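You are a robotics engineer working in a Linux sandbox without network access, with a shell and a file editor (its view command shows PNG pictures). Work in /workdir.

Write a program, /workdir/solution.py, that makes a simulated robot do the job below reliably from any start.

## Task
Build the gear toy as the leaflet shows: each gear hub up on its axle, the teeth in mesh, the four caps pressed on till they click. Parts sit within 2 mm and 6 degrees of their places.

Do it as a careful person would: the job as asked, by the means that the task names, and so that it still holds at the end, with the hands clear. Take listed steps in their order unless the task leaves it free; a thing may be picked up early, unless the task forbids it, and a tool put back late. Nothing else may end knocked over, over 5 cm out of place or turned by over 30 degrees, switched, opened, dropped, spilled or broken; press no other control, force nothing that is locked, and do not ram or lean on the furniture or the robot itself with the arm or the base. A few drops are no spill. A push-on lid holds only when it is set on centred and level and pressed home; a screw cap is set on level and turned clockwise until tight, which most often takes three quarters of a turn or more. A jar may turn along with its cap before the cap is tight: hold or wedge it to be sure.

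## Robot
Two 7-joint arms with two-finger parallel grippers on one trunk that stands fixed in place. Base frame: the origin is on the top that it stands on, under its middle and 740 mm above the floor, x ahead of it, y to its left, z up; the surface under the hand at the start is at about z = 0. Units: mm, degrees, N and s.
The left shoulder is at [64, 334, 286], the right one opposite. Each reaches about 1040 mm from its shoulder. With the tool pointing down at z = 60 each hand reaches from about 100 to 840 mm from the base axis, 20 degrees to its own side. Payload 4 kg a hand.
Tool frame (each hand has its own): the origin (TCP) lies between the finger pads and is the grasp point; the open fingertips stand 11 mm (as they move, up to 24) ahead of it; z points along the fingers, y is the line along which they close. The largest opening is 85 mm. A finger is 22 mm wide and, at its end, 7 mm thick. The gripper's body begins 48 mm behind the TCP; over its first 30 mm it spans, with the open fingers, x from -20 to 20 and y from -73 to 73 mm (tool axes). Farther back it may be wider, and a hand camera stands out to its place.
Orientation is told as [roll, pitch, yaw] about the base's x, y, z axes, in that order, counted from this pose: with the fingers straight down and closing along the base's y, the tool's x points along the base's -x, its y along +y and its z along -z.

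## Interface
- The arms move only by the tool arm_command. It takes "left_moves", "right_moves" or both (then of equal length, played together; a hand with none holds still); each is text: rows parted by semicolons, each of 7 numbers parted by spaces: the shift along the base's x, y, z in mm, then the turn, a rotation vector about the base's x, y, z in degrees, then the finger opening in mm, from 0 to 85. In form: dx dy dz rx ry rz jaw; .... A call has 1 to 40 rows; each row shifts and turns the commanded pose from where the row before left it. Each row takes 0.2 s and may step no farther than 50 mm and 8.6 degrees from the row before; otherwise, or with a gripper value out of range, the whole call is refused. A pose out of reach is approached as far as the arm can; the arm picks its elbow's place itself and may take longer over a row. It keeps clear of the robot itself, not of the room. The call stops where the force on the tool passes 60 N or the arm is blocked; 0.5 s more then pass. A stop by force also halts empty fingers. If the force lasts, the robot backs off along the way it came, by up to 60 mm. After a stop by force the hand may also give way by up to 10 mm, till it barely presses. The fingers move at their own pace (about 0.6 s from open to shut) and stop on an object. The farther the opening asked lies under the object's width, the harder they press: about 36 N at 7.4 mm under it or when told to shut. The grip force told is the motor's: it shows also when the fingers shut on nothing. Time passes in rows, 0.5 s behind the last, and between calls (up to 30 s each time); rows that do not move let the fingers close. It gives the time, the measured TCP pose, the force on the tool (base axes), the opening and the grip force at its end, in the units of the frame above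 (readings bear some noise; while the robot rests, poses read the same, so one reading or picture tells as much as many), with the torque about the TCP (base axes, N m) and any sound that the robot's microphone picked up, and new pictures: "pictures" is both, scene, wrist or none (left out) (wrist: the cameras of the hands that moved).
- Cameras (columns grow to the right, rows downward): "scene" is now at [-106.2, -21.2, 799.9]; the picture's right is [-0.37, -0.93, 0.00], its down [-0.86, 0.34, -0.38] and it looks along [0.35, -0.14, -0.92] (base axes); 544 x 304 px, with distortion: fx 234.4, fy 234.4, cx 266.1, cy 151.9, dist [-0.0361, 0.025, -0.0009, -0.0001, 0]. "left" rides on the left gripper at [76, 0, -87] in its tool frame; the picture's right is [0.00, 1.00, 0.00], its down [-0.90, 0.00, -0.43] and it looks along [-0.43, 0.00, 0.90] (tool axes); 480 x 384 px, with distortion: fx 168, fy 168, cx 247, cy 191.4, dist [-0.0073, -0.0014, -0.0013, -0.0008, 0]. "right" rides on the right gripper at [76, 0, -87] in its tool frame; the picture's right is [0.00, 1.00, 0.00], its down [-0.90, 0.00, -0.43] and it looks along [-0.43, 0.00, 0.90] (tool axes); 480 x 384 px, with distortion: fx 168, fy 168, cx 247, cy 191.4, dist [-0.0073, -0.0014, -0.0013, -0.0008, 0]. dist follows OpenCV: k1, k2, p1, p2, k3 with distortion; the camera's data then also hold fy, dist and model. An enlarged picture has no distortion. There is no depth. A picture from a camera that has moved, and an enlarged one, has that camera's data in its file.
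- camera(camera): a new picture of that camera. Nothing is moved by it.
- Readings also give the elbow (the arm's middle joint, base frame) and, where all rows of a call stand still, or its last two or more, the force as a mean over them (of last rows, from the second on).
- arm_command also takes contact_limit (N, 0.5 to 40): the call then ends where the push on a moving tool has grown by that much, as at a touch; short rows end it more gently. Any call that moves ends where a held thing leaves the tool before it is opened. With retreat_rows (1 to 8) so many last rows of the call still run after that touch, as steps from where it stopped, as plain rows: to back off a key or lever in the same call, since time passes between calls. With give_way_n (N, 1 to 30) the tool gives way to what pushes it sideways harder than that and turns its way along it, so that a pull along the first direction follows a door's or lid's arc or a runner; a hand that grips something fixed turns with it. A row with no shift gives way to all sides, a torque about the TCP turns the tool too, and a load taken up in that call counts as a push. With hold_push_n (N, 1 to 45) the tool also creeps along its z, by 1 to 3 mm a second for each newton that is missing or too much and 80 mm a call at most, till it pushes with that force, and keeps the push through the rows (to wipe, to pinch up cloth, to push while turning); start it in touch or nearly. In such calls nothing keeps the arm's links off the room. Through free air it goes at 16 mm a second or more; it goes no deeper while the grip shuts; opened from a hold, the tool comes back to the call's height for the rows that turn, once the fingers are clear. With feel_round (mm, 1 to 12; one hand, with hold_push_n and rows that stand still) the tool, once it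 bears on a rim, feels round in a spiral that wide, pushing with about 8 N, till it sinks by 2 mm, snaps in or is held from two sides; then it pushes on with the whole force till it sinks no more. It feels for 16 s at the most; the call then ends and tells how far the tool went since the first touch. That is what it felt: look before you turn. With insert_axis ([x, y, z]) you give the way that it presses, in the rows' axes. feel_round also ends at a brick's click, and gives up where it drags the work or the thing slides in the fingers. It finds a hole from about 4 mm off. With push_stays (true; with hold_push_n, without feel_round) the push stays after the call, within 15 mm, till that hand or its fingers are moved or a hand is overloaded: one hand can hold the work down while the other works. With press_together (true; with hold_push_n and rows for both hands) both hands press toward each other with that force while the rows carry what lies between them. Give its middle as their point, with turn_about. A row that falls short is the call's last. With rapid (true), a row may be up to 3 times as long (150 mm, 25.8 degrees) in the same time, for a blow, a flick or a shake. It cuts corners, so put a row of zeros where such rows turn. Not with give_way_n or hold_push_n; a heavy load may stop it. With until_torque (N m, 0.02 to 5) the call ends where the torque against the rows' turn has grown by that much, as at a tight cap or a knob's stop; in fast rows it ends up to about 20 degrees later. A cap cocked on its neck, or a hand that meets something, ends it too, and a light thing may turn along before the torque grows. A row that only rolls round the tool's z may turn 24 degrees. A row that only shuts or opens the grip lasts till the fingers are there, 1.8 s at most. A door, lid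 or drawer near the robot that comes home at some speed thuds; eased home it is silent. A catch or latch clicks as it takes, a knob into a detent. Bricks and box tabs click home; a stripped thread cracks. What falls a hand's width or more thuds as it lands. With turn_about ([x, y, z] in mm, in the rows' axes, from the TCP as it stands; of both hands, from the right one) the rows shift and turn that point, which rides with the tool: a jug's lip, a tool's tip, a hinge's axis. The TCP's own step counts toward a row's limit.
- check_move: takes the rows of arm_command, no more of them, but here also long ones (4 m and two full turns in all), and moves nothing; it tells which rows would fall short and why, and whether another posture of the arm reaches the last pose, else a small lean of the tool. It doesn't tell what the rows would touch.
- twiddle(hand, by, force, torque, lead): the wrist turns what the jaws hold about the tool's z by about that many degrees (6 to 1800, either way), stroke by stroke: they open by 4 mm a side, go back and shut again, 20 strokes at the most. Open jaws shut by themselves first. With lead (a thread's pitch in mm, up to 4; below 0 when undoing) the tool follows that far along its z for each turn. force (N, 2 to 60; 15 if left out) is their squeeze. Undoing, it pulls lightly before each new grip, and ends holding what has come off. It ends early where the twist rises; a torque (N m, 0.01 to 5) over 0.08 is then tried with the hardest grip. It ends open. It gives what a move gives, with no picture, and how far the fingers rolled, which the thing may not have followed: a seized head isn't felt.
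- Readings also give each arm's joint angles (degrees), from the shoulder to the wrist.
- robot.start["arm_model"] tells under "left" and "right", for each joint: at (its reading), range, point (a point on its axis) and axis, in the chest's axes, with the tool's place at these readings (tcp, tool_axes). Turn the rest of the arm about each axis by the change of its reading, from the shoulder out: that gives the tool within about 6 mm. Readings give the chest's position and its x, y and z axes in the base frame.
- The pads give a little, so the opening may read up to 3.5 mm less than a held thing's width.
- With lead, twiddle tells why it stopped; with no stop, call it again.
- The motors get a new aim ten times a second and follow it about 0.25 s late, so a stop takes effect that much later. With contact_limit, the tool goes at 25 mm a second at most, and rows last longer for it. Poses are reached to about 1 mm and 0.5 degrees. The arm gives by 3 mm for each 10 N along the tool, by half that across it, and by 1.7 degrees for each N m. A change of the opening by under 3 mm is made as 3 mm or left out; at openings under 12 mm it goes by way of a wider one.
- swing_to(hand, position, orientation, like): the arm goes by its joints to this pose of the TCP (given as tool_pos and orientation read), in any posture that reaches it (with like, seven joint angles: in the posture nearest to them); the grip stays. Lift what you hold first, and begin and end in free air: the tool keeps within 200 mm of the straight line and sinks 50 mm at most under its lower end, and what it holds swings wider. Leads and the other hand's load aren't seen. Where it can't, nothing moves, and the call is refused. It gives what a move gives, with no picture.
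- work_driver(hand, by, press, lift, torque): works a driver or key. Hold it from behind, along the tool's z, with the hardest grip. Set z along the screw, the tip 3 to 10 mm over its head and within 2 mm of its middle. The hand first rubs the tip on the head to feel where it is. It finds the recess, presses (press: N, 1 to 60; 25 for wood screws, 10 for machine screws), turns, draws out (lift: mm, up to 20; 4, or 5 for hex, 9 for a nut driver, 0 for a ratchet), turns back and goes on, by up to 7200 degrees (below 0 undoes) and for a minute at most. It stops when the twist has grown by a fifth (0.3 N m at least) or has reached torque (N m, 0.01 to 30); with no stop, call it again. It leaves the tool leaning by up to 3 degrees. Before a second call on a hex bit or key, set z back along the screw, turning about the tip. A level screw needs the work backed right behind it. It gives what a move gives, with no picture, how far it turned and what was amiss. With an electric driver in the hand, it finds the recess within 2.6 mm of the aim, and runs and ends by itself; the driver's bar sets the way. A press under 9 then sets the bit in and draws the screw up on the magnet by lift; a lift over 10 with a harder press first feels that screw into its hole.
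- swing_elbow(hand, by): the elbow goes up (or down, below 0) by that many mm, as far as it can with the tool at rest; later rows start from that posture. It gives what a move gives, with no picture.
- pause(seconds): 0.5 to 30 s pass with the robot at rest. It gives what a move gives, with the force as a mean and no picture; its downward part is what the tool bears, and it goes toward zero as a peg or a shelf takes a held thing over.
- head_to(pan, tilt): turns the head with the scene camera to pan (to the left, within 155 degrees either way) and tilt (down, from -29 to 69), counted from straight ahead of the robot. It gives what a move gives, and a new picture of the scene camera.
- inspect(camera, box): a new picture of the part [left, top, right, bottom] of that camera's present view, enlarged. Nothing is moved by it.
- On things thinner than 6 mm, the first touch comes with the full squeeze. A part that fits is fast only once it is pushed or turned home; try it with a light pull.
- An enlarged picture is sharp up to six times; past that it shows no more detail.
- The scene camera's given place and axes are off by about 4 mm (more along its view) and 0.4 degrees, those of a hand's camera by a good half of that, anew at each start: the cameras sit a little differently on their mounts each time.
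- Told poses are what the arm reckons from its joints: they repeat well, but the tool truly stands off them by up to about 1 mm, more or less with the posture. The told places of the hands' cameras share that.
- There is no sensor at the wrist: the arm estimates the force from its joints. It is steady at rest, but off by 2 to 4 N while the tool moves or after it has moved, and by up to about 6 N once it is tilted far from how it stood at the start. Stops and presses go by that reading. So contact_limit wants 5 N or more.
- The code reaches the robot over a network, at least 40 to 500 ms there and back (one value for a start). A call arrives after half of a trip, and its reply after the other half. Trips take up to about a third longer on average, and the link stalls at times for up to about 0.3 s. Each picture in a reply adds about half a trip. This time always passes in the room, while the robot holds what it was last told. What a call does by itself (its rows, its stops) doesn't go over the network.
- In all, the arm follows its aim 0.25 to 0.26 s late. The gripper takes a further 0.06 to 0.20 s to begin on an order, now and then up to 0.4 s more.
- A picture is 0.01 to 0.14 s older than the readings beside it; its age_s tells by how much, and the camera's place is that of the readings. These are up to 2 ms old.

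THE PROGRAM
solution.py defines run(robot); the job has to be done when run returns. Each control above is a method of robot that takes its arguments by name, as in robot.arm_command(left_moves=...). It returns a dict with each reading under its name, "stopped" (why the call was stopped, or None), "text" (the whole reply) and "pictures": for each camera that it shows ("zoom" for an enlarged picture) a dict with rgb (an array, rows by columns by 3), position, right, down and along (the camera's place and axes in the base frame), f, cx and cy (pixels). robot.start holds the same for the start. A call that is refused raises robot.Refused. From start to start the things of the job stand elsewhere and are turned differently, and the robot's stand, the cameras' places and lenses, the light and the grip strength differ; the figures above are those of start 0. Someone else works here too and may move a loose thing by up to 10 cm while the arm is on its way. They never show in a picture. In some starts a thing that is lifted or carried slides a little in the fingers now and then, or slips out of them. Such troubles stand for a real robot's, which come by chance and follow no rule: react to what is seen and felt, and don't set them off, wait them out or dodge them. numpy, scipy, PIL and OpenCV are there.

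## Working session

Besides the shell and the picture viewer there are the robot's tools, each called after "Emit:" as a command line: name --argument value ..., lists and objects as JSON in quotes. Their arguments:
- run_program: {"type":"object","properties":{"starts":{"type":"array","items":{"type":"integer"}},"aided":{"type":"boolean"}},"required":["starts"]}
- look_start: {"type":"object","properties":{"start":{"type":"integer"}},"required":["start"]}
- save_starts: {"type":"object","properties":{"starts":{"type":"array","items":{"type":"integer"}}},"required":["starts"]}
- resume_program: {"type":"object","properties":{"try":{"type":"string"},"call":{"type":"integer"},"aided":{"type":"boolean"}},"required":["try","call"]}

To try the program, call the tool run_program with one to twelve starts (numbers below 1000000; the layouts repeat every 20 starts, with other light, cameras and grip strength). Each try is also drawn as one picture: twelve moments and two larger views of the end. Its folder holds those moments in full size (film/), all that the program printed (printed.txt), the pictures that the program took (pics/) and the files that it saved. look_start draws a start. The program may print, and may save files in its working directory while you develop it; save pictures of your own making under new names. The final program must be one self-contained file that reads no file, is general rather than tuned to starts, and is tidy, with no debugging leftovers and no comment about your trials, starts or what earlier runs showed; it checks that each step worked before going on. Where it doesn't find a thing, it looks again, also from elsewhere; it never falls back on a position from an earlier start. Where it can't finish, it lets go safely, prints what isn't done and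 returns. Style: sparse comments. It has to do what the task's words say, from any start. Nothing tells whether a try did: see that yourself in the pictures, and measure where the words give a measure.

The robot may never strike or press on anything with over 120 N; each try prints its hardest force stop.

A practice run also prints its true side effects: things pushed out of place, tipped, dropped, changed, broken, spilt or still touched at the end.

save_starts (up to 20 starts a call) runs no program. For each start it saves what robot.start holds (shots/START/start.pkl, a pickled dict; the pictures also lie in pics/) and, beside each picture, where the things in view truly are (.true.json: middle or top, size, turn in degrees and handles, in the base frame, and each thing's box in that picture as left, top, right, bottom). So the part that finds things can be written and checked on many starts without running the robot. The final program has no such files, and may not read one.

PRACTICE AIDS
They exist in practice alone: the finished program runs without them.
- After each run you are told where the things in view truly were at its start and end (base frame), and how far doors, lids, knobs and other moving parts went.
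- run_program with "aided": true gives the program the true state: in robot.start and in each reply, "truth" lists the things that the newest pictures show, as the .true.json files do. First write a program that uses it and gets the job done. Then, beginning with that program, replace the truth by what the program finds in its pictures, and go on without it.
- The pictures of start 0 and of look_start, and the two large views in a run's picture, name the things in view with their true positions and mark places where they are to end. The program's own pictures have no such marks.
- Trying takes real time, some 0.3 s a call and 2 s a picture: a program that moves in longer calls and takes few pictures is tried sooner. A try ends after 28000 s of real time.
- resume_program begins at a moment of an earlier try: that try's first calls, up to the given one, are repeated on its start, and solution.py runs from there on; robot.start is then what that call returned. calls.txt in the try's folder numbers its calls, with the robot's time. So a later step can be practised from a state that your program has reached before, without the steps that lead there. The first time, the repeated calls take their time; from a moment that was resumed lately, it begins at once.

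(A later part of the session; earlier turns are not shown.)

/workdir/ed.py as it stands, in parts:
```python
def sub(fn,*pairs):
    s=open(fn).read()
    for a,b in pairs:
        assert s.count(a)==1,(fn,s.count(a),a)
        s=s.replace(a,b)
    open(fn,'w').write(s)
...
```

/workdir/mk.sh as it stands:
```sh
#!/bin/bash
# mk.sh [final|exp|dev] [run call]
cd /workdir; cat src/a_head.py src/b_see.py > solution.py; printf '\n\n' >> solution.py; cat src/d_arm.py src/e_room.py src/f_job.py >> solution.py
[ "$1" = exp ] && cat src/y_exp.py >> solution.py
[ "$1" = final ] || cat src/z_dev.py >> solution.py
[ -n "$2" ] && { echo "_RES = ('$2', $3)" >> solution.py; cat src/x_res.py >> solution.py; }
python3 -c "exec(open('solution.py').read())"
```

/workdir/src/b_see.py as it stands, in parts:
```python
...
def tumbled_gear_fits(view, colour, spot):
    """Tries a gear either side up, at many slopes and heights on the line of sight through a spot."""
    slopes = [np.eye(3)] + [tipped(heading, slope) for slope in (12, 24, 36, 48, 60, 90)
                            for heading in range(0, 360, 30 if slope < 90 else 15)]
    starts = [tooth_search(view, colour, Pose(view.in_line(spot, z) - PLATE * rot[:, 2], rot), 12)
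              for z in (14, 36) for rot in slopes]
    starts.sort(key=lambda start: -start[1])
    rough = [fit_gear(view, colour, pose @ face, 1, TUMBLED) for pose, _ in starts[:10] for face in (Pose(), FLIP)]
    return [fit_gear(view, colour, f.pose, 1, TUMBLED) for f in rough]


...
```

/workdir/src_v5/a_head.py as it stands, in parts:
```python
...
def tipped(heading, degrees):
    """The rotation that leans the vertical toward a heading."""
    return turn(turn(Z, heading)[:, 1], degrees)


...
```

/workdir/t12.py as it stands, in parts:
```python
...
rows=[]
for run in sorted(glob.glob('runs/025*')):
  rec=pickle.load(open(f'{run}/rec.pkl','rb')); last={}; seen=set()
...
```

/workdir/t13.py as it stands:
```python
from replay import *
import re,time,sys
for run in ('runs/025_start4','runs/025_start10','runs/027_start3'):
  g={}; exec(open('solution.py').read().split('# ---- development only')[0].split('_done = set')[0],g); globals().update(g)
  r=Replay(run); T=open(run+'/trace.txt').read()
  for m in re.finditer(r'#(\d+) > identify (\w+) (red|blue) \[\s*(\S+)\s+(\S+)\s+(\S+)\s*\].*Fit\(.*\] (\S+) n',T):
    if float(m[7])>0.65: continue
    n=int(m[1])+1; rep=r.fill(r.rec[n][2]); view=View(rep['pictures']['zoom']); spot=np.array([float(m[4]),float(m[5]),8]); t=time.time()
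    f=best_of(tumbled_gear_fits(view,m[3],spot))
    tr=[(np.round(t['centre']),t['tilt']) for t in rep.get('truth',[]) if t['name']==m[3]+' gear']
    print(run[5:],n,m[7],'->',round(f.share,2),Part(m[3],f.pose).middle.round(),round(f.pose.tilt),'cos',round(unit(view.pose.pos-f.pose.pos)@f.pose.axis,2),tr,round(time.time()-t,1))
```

```bash
cd /workdir && sed -i 's/for run in/for rn in/; s/Replay(run)/Replay(rn)/; s/open(run+/open(rn+/; s/run\[5:\]/rn[5:]/' t13.py && python3 t13.py
```

```text
025_start4 91 0.07 -> 0.17 [343. -63.  36.] 92 cos 0.19 [(array([351., -77.,  32.]), 106)] 4.4
025_start4 255 0.25 -> 0.26 [338. -61.  35.] 169 cos -0.77 [(array([351., -77.,  32.]), 106)] 4.7
025_start4 322 0.17 -> 0.26 [342. -67.  32.] 124 cos -0.57 [(array([351., -77.,  32.]), 106)] 4.5
025_start4 379 0.27 -> 0.28 [341. -67.  38.] 132 cos -0.52 [(array([351., -77.,  32.]), 106)] 4.6
025_start10 332 0.30 -> 0.99 [266. -93.  32.] 90 cos 0.4 [(array([273., -89.,  31.]), 90)] 4.3
025_start10 343 0.26 -> 0.96 [264. -96.  32.] 90 cos 0.7 [(array([273., -89.,  31.]), 90)] 4.1
025_start10 431 0.24 -> 1.0 [267. -93.  32.] 90 cos 0.65 [(array([273., -89.,  31.]), 90)] 4.1
025_start10 494 0.28 -> 1.0 [266. -94.  31.] 90 cos 0.76 [(array([273., -89.,  31.]), 90)] 4.2
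025_start10 557 0.25 -> 0.97 [264. -96.  31.] 90 cos 0.67 [(array([273., -89.,  31.]), 90)] 4.0
025_start10 612 0.11 -> 0.39 [265. -92.  36.] 89 cos -0.19 [(array([273., -89.,  31.]), 90)] 4.1
025_start10 617 0.21 -> 1.0 [266. -93.  31.] 90 cos 0.66 [(array([273., -89.,  31.]), 90)] 4.5
025_start10 682 0.60 -> 0.57 [265. -96.  32.] 90 cos 0.69 [(array([273., -89.,  31.]), 90)] 4.4
025_start10 744 0.18 -> 0.96 [264. -95.  32.] 90 cos 0.42 [(array([273., -89.,  31.]), 90)] 4.5
027_start3 141 0.24 -> 1.0 [400. -91.  35.] 90 cos -0.39 [(array([ 403., -105.,   36.]), 90)] 4.4
027_start3 240 0.13 -> 0.33 [409. -90.  34.] 91 cos -0.29 [(array([ 403., -105.,   36.]), 90)] 4.2
027_start3 303 0.30 -> 0.83 [400. -93.  33.] 90 cos -0.63 [(array([ 403., -105.,   36.]), 90)] 4.5
027_start3 366 0.25 -> 1.0 [400. -91.  34.] 90 cos -0.44 [(array([ 403., -105.,   36.]), 90)] 4.0
```

```bash
cd /workdir && python3 - <<'E'
from ed import *
sub('src/b_see.py',('''    slopes = [np.eye(3)] + [tipped(heading, slope) for slope in (12, 24, 36, 48, 60, 90)
                            for heading in range(0, 360, 30 if slope < 90 else 15)]
''','''    slopes = [np.eye(3)] + [tipped(heading, slope) for slope in (12, 24, 36, 48, 60, 75, 90)
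                            for heading in range(0, 360, 30 if slope < 60 else 15)]
'''))
E
./mk.sh exp; python3 t13.py | cut -c1-60
```

```text
025_start4 91 0.07 -> 0.23 [342. -65.  15.] 105 cos -0.13 [(
025_start4 255 0.25 -> 1.0 [341. -65.  34.] 106 cos -0.71 [(
025_start4 322 0.17 -> 0.31 [344. -64.  39.] 104 cos -0.58 [
025_start4 379 0.27 -> 0.37 [339. -68.  31.] 105 cos -0.54 [
025_start10 332 0.30 -> 0.99 [266. -93.  32.] 90 cos 0.4 [(a
025_start10 343 0.26 -> 0.96 [264. -96.  32.] 90 cos 0.7 [(a
025_start10 431 0.24 -> 1.0 [267. -93.  32.] 90 cos 0.65 [(a
025_start10 494 0.28 -> 1.0 [266. -94.  31.] 90 cos 0.76 [(a
025_start10 557 0.25 -> 0.97 [264. -96.  31.] 90 cos 0.67 [(
025_start10 612 0.11 -> 0.39 [265. -92.  36.] 89 cos -0.19 [
025_start10 617 0.21 -> 1.0 [266. -93.  31.] 90 cos 0.66 [(a
025_start10 682 0.60 -> 0.57 [265. -96.  32.] 90 cos 0.69 [(
025_start10 744 0.18 -> 0.96 [264. -95.  32.] 90 cos 0.42 [(
027_start3 141 0.24 -> 1.0 [400. -91.  35.] 90 cos -0.39 [(a
027_start3 240 0.13 -> 0.33 [409. -90.  34.] 91 cos -0.29 [(
027_start3 303 0.30 -> 0.83 [400. -93.  33.] 90 cos -0.63 [(
027_start3 366 0.25 -> 1.0 [400. -91.  34.] 90 cos -0.44 [(a
```

Emit:
run_program --starts '[3,10,4]' --aided true

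```text
start 3: the program ran to its end; ended at 1072 s after 1281 calls; force stops 0; side effects: none; picture: runs/028_start3/film.png
truly, at the start (base frame, mm): gear board middle [215.0, -42.0, 26.0], turned 124.0 degrees; red gear middle [381.0, -197.0, 17.0], turned 177.0 degrees; yellow gear middle [258.0, -231.0, 10.0], turned 43.0 degrees; blue gear middle [402.0, 95.0, 10.0], turned 124.0 degrees; green gear middle [275.0, 218.0, 10.0], turned -123.0 degrees; axle cap middle [144.0, 131.0, 9.0], turned -167.0 degrees; axle cap middle [174.0, 172.0, 9.0], turned 0.0 degrees; axle cap middle [412.0, -10.0, 9.0], turned -68.0 degrees; axle cap middle [461.0, -263.0, 9.0], turned 134.0 degrees; leaflet middle [573.0, 23.0, 133.0], turned -90.0 degrees; top plate middle [325.0, 485.0, 24.0], turned -86.0 degrees
truly, at the end (base frame, mm): gear board middle [215.0, -42.0, 26.0], turned 124.0 degrees; red gear middle [255.0, -89.0, 39.0], turned 125.0 degrees; yellow gear middle [436.0, 12.0, 10.0], turned 8.0 degrees; blue gear middle [402.0, 95.0, 10.0], turned 124.0 degrees; green gear middle [275.0, 218.0, 10.0], turned -123.0 degrees; axle cap middle [144.0, 131.0, 9.0], turned -167.0 degrees; axle cap middle [174.0, 172.0, 9.0], turned 0.0 degrees; axle cap middle [409.0, -12.0, 9.0], turned -69.0 degrees; axle cap middle [461.0, -263.0, 9.0], turned 134.0 degrees; lantern rib middle [360.0, 623.0, 75.0], turned -90.0 degrees; lantern rib middle [315.0, 623.0, 75.0], turned -90.0 degrees; lantern rib middle [270.0, 623.0, 75.0], turned -90.0 degrees; top plate middle [325.0, 485.0, 24.0], turned -86.0 degrees; leaflet middle [579.0, 800.0, 133.0], turned -90.0 degrees
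Setback: FLIPPED
Setback: the part cannot be set down
Setback: the part cannot be set down
Setback: the part cannot be set down
Setback: the part cannot be set down
Setback: the part cannot be set down
Setback: the part cannot be set down
Setback: the part cannot be set down
Setback: the part cannot be set down
Setback: the part cannot be set down
Setback: the part cannot be set down
Setback: the part cannot be set down
Setback: the part cannot be set down
Not done: the yellow gear, the blue gear, the green gear, the red gear's cap, the yellow gear's cap, the blue gear's cap, the green gear's cap
calls 1281 time 1072.3 cpu 182

start 10: the program ran to its end; ended at 1036 s after 1048 calls; force stops 0; side effects: none; picture: runs/028_start10/film.png
truly, at the start (base frame, mm): gear board middle [286.0, 81.0, 26.0], turned 71.0 degrees; red gear middle [137.0, -150.0, 17.0], turned -104.0 degrees; yellow gear middle [196.0, -265.0, 10.0], turned 118.0 degrees; blue gear middle [235.0, 279.0, 10.0], turned -76.0 degrees; green gear middle [431.0, -33.0, 10.0], turned -89.0 degrees; axle cap middle [462.0, 65.0, 9.0], turned -106.0 degrees; axle cap middle [362.0, 274.0, 9.0], turned 167.0 degrees; axle cap middle [343.0, -184.0, 9.0], turned -44.0 degrees; axle cap middle [354.0, -244.0, 9.0], turned 60.0 degrees; leaflet middle [598.0, 142.0, 133.0], turned -90.0 degrees
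truly, at the end (base frame, mm): 
Setback: FLIPPED
Setback: FLIPPED
Setback: FLIPPED
Setback: FLIPPED
Setback: the part cannot be set down
Setback: the part cannot be set down
Setback: the part cannot be set down
Setback: the part cannot be set down
Setback: the part cannot be set down
Setback: the part cannot be set down
Setback: the part cannot be set down
Not done: the green gear, the red gear's cap, the yellow gear's cap, the blue gear's cap, the green gear's cap
calls 1048 time 1035.8 cpu 210

start 4: the program ran to its end; ended at 619 s after 596 calls; force stops 0; side effects: none; picture: runs/028_start4/film.png
truly, at the start (base frame, mm): gear board middle [330.0, 67.0, 26.0], turned 179.0 degrees; red gear middle [415.0, -122.0, 17.0], turned -25.0 degrees; yellow gear middle [214.0, -329.0, 10.0], turned -66.0 degrees; blue gear middle [261.0, 220.0, 10.0], turned 69.0 degrees; green gear middle [470.0, 355.0, 10.0], turned 3.0 degrees; axle cap middle [488.0, -46.0, 9.0], turned 29.0 degrees; axle cap middle [338.0, 211.0, 9.0], turned 21.0 degrees; axle cap middle [422.0, -228.0, 9.0], turned -101.0 degrees; axle cap middle [356.0, -286.0, 9.0], turned 73.0 degrees; leaflet middle [620.0, 43.0, 133.0], turned -89.0 degrees; top plate middle [375.0, 535.0, 24.0], turned -86.0 degrees
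truly, at the end (base frame, mm): gear board middle [330.0, 67.0, 26.0], turned 179.0 degrees; red gear middle [390.0, 71.0, 39.0], turned 179.0 degrees; yellow gear middle [214.0, -329.0, 10.0], turned -66.0 degrees; blue gear middle [261.0, 220.0, 10.0], turned 69.0 degrees; green gear middle [470.0, 355.0, 10.0], turned 3.0 degrees; axle cap middle [488.0, -46.0, 9.0], turned 29.0 degrees; axle cap middle [338.0, 211.0, 9.0], turned 21.0 degrees; axle cap middle [422.0, -228.0, 9.0], turned -101.0 degrees; axle cap middle [356.0, -286.0, 9.0], turned 73.0 degrees; lantern rib middle [410.0, 673.0, 75.0], turned -90.0 degrees; lantern rib middle [365.0, 673.0, 75.0], turned -90.0 degrees; lantern rib middle [320.0, 673.0, 75.0], turned -90.0 degrees; top plate middle [375.0, 535.0, 24.0], turned -86.0 degrees; lantern base middle [335.0, 850.0, 78.0], turned -90.0 degrees; leaflet middle [629.0, 850.0, 133.0], turned -90.0 degrees
Setback: FLIPPED
Setback: the part cannot be set down
Setback: the part cannot be set down
Setback: the part cannot be set down
Setback: the part cannot be set down
Setback: the part cannot be set down
Setback: the part cannot be set down
Setback: the part cannot be set down
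Setback: the part cannot be set down
Setback: the part cannot be set down
Setback: the part cannot be set down
Setback: the part cannot be set down
Setback: the part cannot be set down
Setback: the part cannot be set down
Not done: the yellow gear, the blue gear, the green gear, the red gear's cap, the yellow gear's cap, the blue gear's cap, the green gear's cap
calls 596 time 619.2 cpu 219
```

```bash
cd /workdir; python3 summ.py runs/028* | sed -E 's/( [LR]\([^)]*\))( [LR]\([^)]*\)){2,}/\1../g; s/! the (left|right) arm found no way/NOWAY/g; s/(REF )+/REF /g; s/(REF NOWAY )+/REF-NOWAY /g; s/! the part cannot be set down/CANT/g' | cut -c1-250; sed -i "s#runs/025\*#runs/028*#; s/^    if (r\[0\]=='025_start3'.*: print/    if 0: print/" t12.py; cat >> t12.py <<'E'
seen=set()
for r in rows:
    k=(r[0],tuple(r[3].round()))
    if r[2] and k not in seen:
        seen.add(k); same=[q for q in rows if (q[0],tuple(q[3].round()))==k]
        print(r[0][4:],r[1],r[3],r[8],'->',r[4],r[9],'refused',sum(q[2] for q in same),'of',len(same))
E
python3 t12.py | tail -n +6 | cut -c1-200
```

```text
== runs/028_start10
S
 #41 red: id0.99 c DOWN ! FLIPPED => z27.7 y102 0.02 S id(0.98 z23.68 25.0)
 #90 red: id(0.97 z23.91 24.6) c DOWN REF R(0.02 z27.7 y102) id0.97 id0.98 c R(0.98 -0.62 -0.14 31.34) 24.3 R(0.95 z46.8 y71) 0.2 => z22.9 y72 1.00
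 #151 yel: id0.97 c DOWN ! FLIPPED => z27.0 y73 0.08 S
 #196 yel: id0.98 c R(1.00 -0.93 -0.05 32.15) 24.8 R(1.00 z47.4 y-147) 0.1 => z22.8 y76 1.00
 #227 blu: id0.97 c DOWN NOWAY REF-NOWAY ! FLIPPED => z26.1 y72 0.09 S
 #296 blu: id0.97 c R(0.99 -0.10 -0.16 31.68) 24.9 R(0.96 z46.9 y161) 0.8 => z23.0 y66 0.96
 #330 gre: id0.98 c DOWN ! FLIPPED => z21.7 y61 0.06 S
 #372 gre: id(0.95 z21.19 0.4) id(0.92 z20.80 1.1) id(0.97 z20.88 0.4) c DOWN REF-NOWAY CANT DOWN REF-NOWAY CANT DOWN REF-NOWAY CANT DOWN REF-NOWAY CANT DOWN REF-NOWAY CANT DOWN REF-NOWAY CANT DOWN REF-NOWAY CANT DOWN REF-NOWAY CANT
== runs/028_start3
S
 #40 red: id1.00 c DOWN REF-NOWAY ! FLIPPED => z20.4 y9 0.01 S id(1.00 z23.82 24.4)
 #93 red: id(0.95 z23.72 24.5) c DOWN REF-NOWAY CANT DOWN REF-NOWAY CANT DOWN REF-NOWAY CANT DOWN REF-NOWAY CANT DOWN REF-NOWAY L(0.01 z20.4 y9) => z21.8 y7 0.01 S
 #504 red: id0.96 c L(0.89 -0.86 0.29 31.46) 25.2 L(0.90 z47.4 y124) 0.2 => z22.9 y125 0.96
 #533 yel: id1.00 c DOWN REF-NOWAY CANT DOWN REF-NOWAY CANT DOWN REF-NOWAY CANT DOWN REF-NOWAY CANT DOWN REF-NOWAY CANT DOWN REF-NOWAY CANT DOWN REF-NOWAY CANT DOWN REF-NOWAY CANT DOWN REF-NOWAY CANT
== runs/028_start4
S
 #42 red: id1.00 c DOWN ! FLIPPED => z30.8 y116 0.00 S id(0.33 z18.60 22.2) id(1.00 z23.96 24.8)
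 #98 red: id(1.00 z23.90 24.8) c DOWN REF-NOWAY CANT DOWN REF-NOWAY CANT DOWN REF-NOWAY CANT DOWN REF-NOWAY CANT DOWN REF-NOWAY CANT DOWN REF-NOWAY L(0.00 z30.8 y116) => z28.0 y126 0.02 S
 #545 red: id1.00 c R(0.99 -0.23 0.03 31.50) 25.1 R(0.99 z47.4 y179) 0.5 => z22.8 y180 1.00
 #574 yel: NOWAY id1.00 c DOWN NOWAY CANT DOWN NOWAY CANT DOWN NOWAY CANT DOWN NOWAY CANT DOWN NOWAY CANT DOWN NOWAY CANT DOWN NOWAY CANT DOWN NOWAY CANT DOWN NOWAY CANT NOWAY
start10 107 [ 39.  32.  -3. 114. -97.  -8.  -2.] [509.  15. 128.] -> [  6.  28.   0. 121. -43.  60. -33.] [ 311. -121.  157.] refused 1 of 1
start10 110 [-17.  48. -40. 121. -97.   4.  20.] [483. -86.  63.] -> [  6.  35.   0. 123. -47.  54. -25.] [ 311. -121.  107.] refused 1 of 1
start10 248 [  75.   29.   -3.  131. -149.  -74.   10.] [229. 268. 189.] -> [ 55.  25.   0. 109.  -0.  46.   8.] [290.   0. 139.] refused 1 of 2
start10 250 [ 52.  22.  -1. 128. -99. -32.   5.] [442.  92. 161.] -> [ 29.  15.  -1. 125. -50.   8.   1.] [464.  60. 195.] refused 7 of 8
start10 401 [ 15.  47.   1.  97. 124. -75. -35.] [392.  -8. 153.] -> [46. 39.  0. 87. 86. 11. 12.] [ 629. -178.  240.] refused 1 of 2
start10 403 [ 47.  40.  -1. 102.  94.  -4.   3.] [ 485. -166.  112.] -> [ 81.  34.   0. 106.  60.  66.  43.] [365. -31. 203.] refused 1 of 1
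start10 405 [108.  48.  66. 107. 153. -26. -63.] [415. -86. 166.] -> [ 92.  54.  33.  89.  97.  31. -13.] [ 490. -286.  223.] refused 3 of 4
start10 412 [ 94.  38.  48. 102. 116.   3. -55.] [ 492. -208.  273.] -> [ 82.  30.  33.  95.  77.  30. -45.] [ 573. -121.  371.] refused 1 of 1
start10 414 [ 104.   60.   95.   96.  110.  -25. -105.] [ 573. -118.  370.] -> [ 68.  21.  17.  89.  38.  57. -37.] [508.  -3. 344.] refused 48 of 48
start3 58 [  73.   26.   -0.  140. -107.  -60.   16.] [ 367. -191.  189.] -> [  5.  14.   0. 127.   0.  39.  -9.] [ 360. -300.  139.] refused 1 of 2
start3 112 [  72.   71.    2.   37. -147. -101.   50.] [ 398. -152.  108.] -> [ 64.  42.   1.  60. -73.  -8.  -0.] [ 500. -445.  488.] refused 1 of 2
start3 115 [  72.   68.    1.   34. -145. -106.   53.] [ 397. -152.  157.] -> [ 64.  40.   0.  59. -73. -11.   1.] [ 506. -437.  528.] refused 1 of 2
start3 117 [ 63.  46.  -0.  71. -72. -29.   6.] [ 563. -362.  357.] -> [ 55.  23.   0. 108.   0.  49. -42.] [290.   0. 157.] refused 59 of 60
start3 556 [  50.   28.   -4.  121. -116.  -21.   -6.] [414. -15. 115.] -> [ 23.  24.  -1. 116. -88.  35. -26.] [480.  46. 235.] refused 148 of 148
start4 113 [ 34.  42.  -2. 112. 100. -41. -39.] [ 345. -124.   99.] -> [44. 27. -1. 97. 50. 22. -4.] [575. -68. 257.] refused 3 of 4
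start4 117 [ 34.  41.  -2. 112. 101. -41. -41.] [ 346. -123.  107.] -> [44. 27. -1. 97. 50. 21. -5.] [577. -68. 265.] refused 1 of 2
start4 119 [ 35.  35.  -0. 110. 108. -44. -51.] [ 345. -123.  156.] -> [54. 44. -0. 93. 70. 18. -6.] [ 529. -172.  123.] refused 47 of 48
```

```bash
cd /workdir && cat plant.py
```

```text
from cover import *
rng=np.random.default_rng(int(sys.argv[1]))
for n in range(int(sys.argv[2])):
    s=rng.integers(20); job=setup(s); room=job.room
    kind=rng.choice(['cap','cap',*COLOURS]); tilt=rng.choice([90,139.5,180]) if kind=='cap' else {'red':155,'yellow':rng.choice([131,180])}.get(kind,180)
    i=next(i for i,p in enumerate(room.loose) if p.kind==kind); old=room.loose[i]
    p=Part(kind,Pose(rot=tipped(rng.uniform(0,360),tilt))); p=Part(kind,p.pose.shifted((*old.pose.xy,-p.bottom))); room.loose[i]=p
    out=f'{s} {kind} {tilt} {p.pose.xy.round()}:'; t=time.time()
    for k in range(5):
        gr=job.grasps(p,'blue' if kind=='cap' else kind)
        if not gr: out+=' NOGRASP'; break
        for q in gr[:6]:
            a=q.arm; tool=p.footing@q.hold
            if next(room.routes(a,tool.shifted(HOVER*Z)),None): break
            out+='x'
        out+=f' {a.side[0]}{lean(q)}/{q.cost:.0f}'
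        if q.direct: break
        a.pose=tool; a.taken=p; a.load=Part(kind,tool.inverse()@p.pose).squared(); a.width=p.width; room.loose.pop(i)
        a.pose=tool.shifted(68*Z); a.joints=a.solve(a.pose)
        try:
          for _ in range(20):
            rest,p=job.free_spot(a,'blue' if kind=='cap' else kind,[])
            tl=rest@a.load.pose.inverse(); r=next(room.routes(a,tl.shifted(68*Z)),None)
            if r: break
            a.barred.append(tl.shifted(68*Z)); out+='y'
        except Setback: out+=' NOSPOT'; break
        out+=f' ->t{rest.tilt:.0f}/{180-tl.tilt:.0f}{"" if r else "NOROUTE"}@{rest.xy.round()}'; room.loose.insert(i,p); a.load=None; a.pose=a.parked; a.joints=a.solve(a.parked); a.width=85
    print(out,round(time.time()-t,1),flush=True)
```

```bash
cd /workdir && wc -l src/*.py && cat mk.sh && cat src/a_head.py
```

```text
  145 src/a_head.py
  470 src/b_see.py
  211 src/d_arm.py
  247 src/e_room.py
  707 src/f_job.py
   13 src/x_res.py
   22 src/y_drop.py
   35 src/y_exp.py
   78 src/z_dev.py
 1928 total
#!/bin/bash
# mk.sh [final|exp|dev] [run call]
cd /workdir; cat src/a_head.py src/b_see.py > solution.py; printf '\n\n' >> solution.py; cat src/d_arm.py src/e_room.py src/f_job.py >> solution.py
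[ "$1" = exp ] && cat src/y_exp.py >> solution.py
[ "$1" = final ] || cat src/z_dev.py >> solution.py
[ -n "$2" ] && { echo "_RES = ('$2', $3)" >> solution.py; cat src/x_res.py >> solution.py; }
python3 -c "exec(open('solution.py').read())"
"""Builds the gear toy: red, yellow, blue and green gear in mesh, then the four caps."""
from collections import Counter, namedtuple
from contextlib import suppress
from functools import cache
from itertools import permutations, product

import cv2
import numpy as np
from scipy import ndimage as ndi
from scipy.optimize import least_squares
from scipy.spatial.distance import cdist
from scipy.spatial.transform import Rotation

# The kit, in mm. A part's origin is the middle of its underside.
COLOURS = ("red", "yellow", "blue", "green")
TEETH = {"red": 22, "yellow": 13, "blue": 19, "green": 16}
MODULE, PLATE, HUB_R, HUB_TOP, HOLE_R, HUB_FLATS = 3.0, 6.0, 11.0, 20.0, 4.25, 16
CRANK_AT, CRANK_R, CRANK_TOP = 23.0, 5.5, 33.0
CRANK = (CRANK_AT, 0), CRANK_R, CRANK_TOP
CAP_R, CAP_TOP = 8.5, 17.0
CAP_PROFILE = ((8.5, 0.0), (8.5, 14.0), (5.0, 17.0))
CAP_RESTS = np.array([0, 90, 139.5, 180])
BOARD_HALF, BOARD_TOP, BOARD_CORNER = np.array([112.5, 60.0]), 20.0, 14.0
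AXLES = {"red": (-60.6, -5.9), "yellow": (-15.82, 22.08), "blue": (23.75, -5.62), "green": (69.48, 20.78)}
AXLE_R, AXLE_TOP, WASHER_R, SEAT = 4.0, 52.0, 9.15, 22.0
CAP_SEAT = 43.5
LEAFLET_HALF, LEAFLET_DEPTH, LEAFLET_TOP, LEAFLET_LEAN = 210.0, 195.0, 265.0, np.radians(28)

# The robot.
TIP = 24.0
WRIST = 310.0
UPPER_ARM, FOREARM = 421.0, 314.0
MAST_R, FOOT_R = 35.0, 52.0
DOWN = np.diag([-1.0, 1.0, -1.0])
X, Y, Z = np.eye(3)

# Heights: the lowest that a swing may go, a carried part's underside, and the hand's look from above its grip.
SWING_FLOOR, CARRY, HOVER = 61.0, 68.0, 90.0


class Setback(Exception):
    """A step did not work; the job goes on from a fresh look."""


class NoWay(Setback):
    """An arm does not get to a pose; other poses may do."""


def unit(v):
    return v / np.maximum(np.linalg.norm(v, axis=-1, keepdims=True), 1e-9)


def wrap(angle, period=360.0):
    return (angle + period / 2) % period - period / 2


def bearing(v):
    return np.degrees(np.arctan2(v[1], v[0]))


def turn(axis, degrees=1.0):
    return cv2.Rodrigues(np.radians(degrees) * np.asarray(axis, float))[0]


def tipped(heading, degrees):
    """The rotation that leans the vertical toward a heading."""
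    return turn(turn(Z, heading)[:, 1], degrees)


def rotvec(rot):
    return Rotation.from_matrix(rot).as_rotvec(degrees=True)


def ring(radius, z, angles):
    """Points of a level circle, and their counter-clockwise tangents."""
    radius, z, angles = np.broadcast_arrays(radius, z, angles)
    c, s = np.cos(angles), np.sin(angles)
    return np.stack([radius * c, radius * s, z], -1), np.stack([-s, c, 0 * c], -1)


def around(n):
    return np.linspace(0, 2 * np.pi, n, endpoint=False)


class Pose:
    def __init__(self, pos=(0, 0, 0), rot=np.eye(3)):
        self.pos, self.rot = np.array(pos, float), np.array(rot, float)

    @staticmethod
    def level(xy, z=0.0, yaw=0.0):
        return Pose((xy[0], xy[1], z), turn(Z, yaw))

    def __matmul__(self, other):
        return Pose(self.apply(other.pos), self.rot @ other.rot)

    def apply(self, points):
        return np.asarray(points, float) @ self.rot.T + self.pos

    def inverse(self):
        return Pose(-self.rot.T @ self.pos, self.rot.T)

    def shifted(self, by):
        return Pose(self.pos + by, self.rot)

    def at_height(self, z):
        return Pose((*self.xy, z), self.rot)

    def turned(self, degrees):
        return Pose(self.pos, turn(Z, degrees) @ self.rot)

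    def distance(self, other):
        return np.linalg.norm(self.pos - other.pos)

    def angle(self, other):
        return np.linalg.norm(rotvec(self.rot @ other.rot.T))

    @property
    def axis(self):
        return self.rot[:, 2]

    @property
    def xy(self):
        return self.pos[:2]

    @property
    def z(self):
        return self.pos[2]

    @property
    def yaw(self):
        return bearing(self.rot[:, 0])

    @property
    def tilt(self):
        return np.degrees(np.arccos(np.clip(self.rot[2, 2], -1, 1)))


CAMERA_MOUNT = Pose((75.7, 0, -87.6), turn(Y, -25.5) @ turn(Z, 90))


def tool_pose(pos, yaw, lean=0.0):
    """Fingers down; a positive lean moves the wrist away from the camera's side."""
    return Pose(pos, turn(Z, yaw) @ turn(Y, lean) @ DOWN)
```

```bash
cd /workdir && cat src/d_arm.py
```

```text
Posture = namedtuple("Posture", "elbow wrist span twist bend roll")


def fingertip(width):
    return np.interp(width, (25, 50, 85), (TIP, 20.8, 10.7))


def hand_solids(width):
    """The convex pieces of the gripper that its camera sees, in the tool's frame."""
    tip, y = fingertip(width), width / 2
    finger = [box((-11, y, tip - 38), (11, y + 7, tip)), box((-8, y, tip - 38), (8, y + 15, tip - 5)),
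              np.vstack([box((-15, y + 3, tip - 50), (15, y + 27, tip - 33)), box((-20, 6, -75), (20, 68, -62))])]
    return [box((-36, -42, -80), (36, 42, -62)), *finger, *(solid * (1, -1, 1) for solid in finger)]


@cache
def hand_spheres(width):
    """Rows of x, y, z and radius that fill the fingers, the body and the camera."""
    tip, y = fingertip(width), width / 2
    finger = [(x, y + thick, tip - up, 0) for x in np.linspace(-11, 11, 5) for thick in (0, 7) for up in (0, 9, 19, 30)]
    finger += [(0, y + 7, tip - up, 8) for up in (13, 21, 29)] + [(0, y + 13, tip - 45, 16), (0, y / 2 + 31, -66, 22)]
    body = [(0, 0, -back, 46) for back in (105, 145, 195, 250, WRIST)] + [(81, 0, -98, 28)]
    return np.vstack([finger, np.array(finger) * (1, -1, 1, 1), body])


def placed(pose, spheres):
    return np.c_[pose.apply(spheres[:, :3]), spheres[:, 3]]


class Camera:
    def __init__(self, robot, name, picture):
        self.robot, self.name = robot, name
        self.whole = View(picture)
        self.error = Pose()

    def zoom(self, points, screens=(), moved=Pose()):
        """An enlarged picture of some points; moved is how the camera has gone since its first picture."""
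        pixels = self.whole.project(moved.inverse().apply(points))
        low = np.clip(pixels.min(0), 0, self.whole.size - 24)
        high = np.clip(pixels.max(0), low + 24, self.whole.size)
        reply = self.robot.inspect(camera=self.name, box=[int(v) for v in (*low, *high)])
        return View(reply["pictures"]["zoom"], self.error, screens)


class Arm:
    def __init__(self, robot, side):
        self.robot, self.side = robot, side
        start = robot.start
        model = start["arm_model"][side]
        chest = Pose(start["chest position"], np.array(start["chest axes"]).T)
        self.points, self.axes = chest.apply(model["point"]), np.array(model["axis"]) @ chest.rot.T
        self.zero = np.array(model["at"])
        self.zero_pose = chest @ Pose(model["tcp"], np.array(model["tool_axes"]).T)
        self.shoulder = np.array([*self.points[0, :2], self.points[1, 2]])
        self.outward = np.sign(self.shoulder[1])
        self.roll_sign = np.sign(self.axes[6] @ self.zero_pose.rot[:, 2])
        self.offset, self.offsets = np.zeros(3), {}
        self.read(start)
        self.aim = self.pose
        self.jaw = min(round(self.width), 85)
        self.camera = Camera(robot, side, start["pictures"][side])
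        self.agree_with(self.camera.whole)
        spot = self.shoulder + turn(Z, 35 * self.outward) @ (420, 0, 0)
        self.parked = self.upright((*spot[:2], 340), 180 + 90 * self.outward)
        self.upper_arm = np.linspace(self.shoulder, self.posture(self.parked).elbow, 12)
        self.calibrated = False
        self.load = self.taken = None
        self.barred, self.blocked = [], []

    def read(self, reply):
        rpy = Rotation.from_euler("xyz", reply[self.side + "_orientation"], degrees=True)
        self.reading = tuple(reply[self.side + "_tool_pos"])
        self.pose = Pose(self.reading + self.offset, rpy.as_matrix() @ DOWN)
        self.force = np.array(reply[self.side + "_force"])
        self.width = reply[self.side + "_width"]
        self.joints = np.array(reply[self.side + "_joint angles"])
        self.stopped, self.text = reply["stopped"], reply["text"]

    def agree_with(self, view):
        """The camera's told place stands a little off the tool's reading; poses are kept in the camera's terms."""
        self.pose = view.told @ CAMERA_MOUNT.inverse()
        self.offsets[self.reading] = self.pose.pos - self.reading
        offset = np.mean(list(self.offsets.values())[-6:], 0)
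        self.aim, self.offset = self.aim.shifted(offset - self.offset), offset

    def zoom(self, points, screens=()):
        screens = [*screens, *(self.pose.apply(solid) for solid in hand_solids(self.width))]
        view = self.camera.zoom(points, screens, self.pose @ CAMERA_MOUNT @ self.camera.whole.told.inverse())
        self.agree_with(view)
        return view

    def held(self):
        return Part(self.load.kind, self.pose @ self.load.pose)

    def azimuth(self, pos):
        return bearing(pos[:2] - self.shoulder[:2])

    def upright(self, pos, roll):
        return tool_pose(pos, self.azimuth(np.asarray(pos)) + roll)

    def posture(self, pose):
        """How the arm holds a pose with its elbow straight up; the last joint's roll runs from 0 to 360."""
        fingers = pose.axis
        wrist = pose.pos - WRIST * fingers
        span = np.linalg.norm(wrist - self.shoulder)
        along = (wrist - self.shoulder) / span
        foot = (span ** 2 + UPPER_ARM ** 2 - FOREARM ** 2) / (2 * span)
        elbow = self.shoulder + foot * along + np.sqrt(max(UPPER_ARM ** 2 - foot ** 2, 0)) * unit(Z - along[2] * along)
        forearm, side = unit(wrist - elbow), unit(np.cross(Z, along))
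        hinge = np.cross(forearm, fingers)
        twist, bend = bearing((hinge @ side, fingers @ side)), bearing((forearm @ fingers, np.linalg.norm(hinge)))
        roll = bearing((hinge @ pose.rot[:, 1], -hinge @ pose.rot[:, 0]))
        # A steeply leaning hand whose last joint would be near its stop has the wrist bent the other way.
        if pose.tilt < 140 and abs(roll) < 60 and abs(twist) > 30:
            twist, bend, roll = wrap(twist + 180), -bend, roll + 180
        return Posture(elbow, wrist, span, twist, bend, roll % 360)

    def reaches(self, pose, spare=0.0):
        if any(np.linalg.norm(pose.xy - bar.xy) < 30 and pose.axis @ bar.axis > 0.994 and pose.angle(bar) < 40
               for bar in self.barred) or any(np.linalg.norm(pose.xy - xy) < 60 for xy in self.blocked):
            return False
        p = self.posture(pose)
        return (250 + spare < p.span < 722 - spare and abs(wrap(p.twist + 180 * (p.bend < 0))) < 120
                and 4 < abs(p.bend) < 112 and abs(p.roll - 180) < 168 - 2 * spare)

    def spheres(self, pose, width):
        p = self.posture(pose)
        forearm = np.linspace(np.r_[p.elbow, 45], np.r_[p.wrist, 45], 6)
        return np.vstack([placed(pose, hand_spheres(round(width))), forearm])

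    def forward(self, joints):
        link, points, axes = Pose(), [], []
        for point, axis, angle in zip(self.points, self.axes, joints - self.zero):
            points.append(link.apply(point))
            axes.append(link.rot @ axis)
            rot = turn(axis, angle)
            link = link @ Pose(point - rot @ point, rot)
        return link @ self.zero_pose, np.array(points), np.array(axes)

    def solve(self, pose):
        """Joint angles for a pose, with the elbow up."""
        p = self.posture(pose)
        heading = self.azimuth(p.wrist)
        upper, fore = np.array([p.elbow - self.shoulder, p.wrist - p.elbow]) @ turn(Z, heading)
        slopes = bearing(upper[[2, 0]]), bearing(fore[[2, 0]])
        signs = np.sign([self.axes[0, 2], self.axes[4] @ (self.points[5] - self.points[3])])
        joints = np.array([signs[0] * heading, slopes[0], 0, (slopes[1] - slopes[0]) % 360,
                           signs[1] * p.twist, p.bend, self.roll_sign * (180 - p.roll)])
        free = [0, 1, 3, 4, 5, 6]
        for _ in range(8):
            tool, points, axes = self.forward(joints)
            error = np.r_[(pose.pos - tool.pos) / 300, np.radians(rotvec(pose.rot @ tool.rot.T))]
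            jac = np.hstack([np.cross(axes, tool.pos - points) / 300, axes]).T[:, free]
            joints[free] += np.degrees(np.linalg.solve(jac.T @ jac + 1e-3 * np.eye(6), jac.T @ error))
        return joints

    def command(self, rows, **options):
        text = ";".join(" ".join(f"{v:.3f}" for v in (*row, self.jaw)) for row in rows)
        self.read(self.robot.arm_command(**{self.side + "_moves": text}, **options))

    def move(self, goal, step=25.0, **options):
        """Goes along a straight line; False if the arm was stopped or fell short."""
        start = self.aim
        shift, spin = goal.pos - start.pos, rotvec(goal.rot @ start.rot.T)
        count = min(int(max(np.linalg.norm(shift) / step, np.linalg.norm(spin) / 6)) + 1, 39)
        self.command([np.r_[shift, spin] / count] * count + [np.zeros(6)], **options)
        sprung = np.linalg.norm(self.force) > 6
        if not self.stopped and self.pose.distance(goal) < (18 if sprung else 4):
            self.aim = goal
            return True
        self.aim = self.pose
        if "on the row's line" in self.text and np.linalg.norm(spin) < 1:
            self.aim = goal.shifted(unit(shift) * ((self.pose.pos - goal.pos) @ unit(shift)))
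        return False

    def strays(self, start, end):
        """Whether a swing between two sets of joint angles takes the tool far off its straight line."""
        way = np.array([self.forward(joints)[0].pos for joints in np.linspace(start, end, 9)])
        aside = cdist(way, np.linspace(way[0], way[-1], 30)).min(1)
        return aside.max() > 185 or way[:, 2].min() < way[[0, -1], 2].min() - 18

    def swing(self, goal):
        """Goes by the joints, in as many stages as it takes; False if the arm does not arrive."""
        for count in (1, 2, 3, 4):
            stages = np.linspace(self.joints, self.solve(goal), count + 1)
            if not any(map(self.strays, stages, stages[1:])):
                break
        poses = [*(self.forward(joints)[0] for joints in stages[1:-1]), goal]
        return all(map(self.swing_stage, poses, stages[1:]))

    def swing_stage(self, pose, joints):
        rpy = Rotation.from_matrix(pose.rot @ DOWN).as_euler("xyz", degrees=True)
        try:
            self.read(self.robot.swing_to(hand=self.side, position=(pose.pos - self.offset).tolist(),
                                          orientation=rpy.tolist(), like=joints.tolist()))
        except self.robot.Refused:
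            straight_wrist = abs(self.joints[5]) < 15
            return straight_wrist and self.pose.distance(pose) < 260 and self.move(pose, contact_limit=15)
        arrived = not self.stopped and self.pose.distance(pose) < 3
        self.aim = pose if arrived else self.pose
        return arrived

    def push(self, force):
        self.command([np.zeros(6)] * 15, hold_push_n=force)
        self.aim = self.pose

    def grip(self, opening):
        self.jaw = opening
        self.command([np.zeros(6)] * 2)
```

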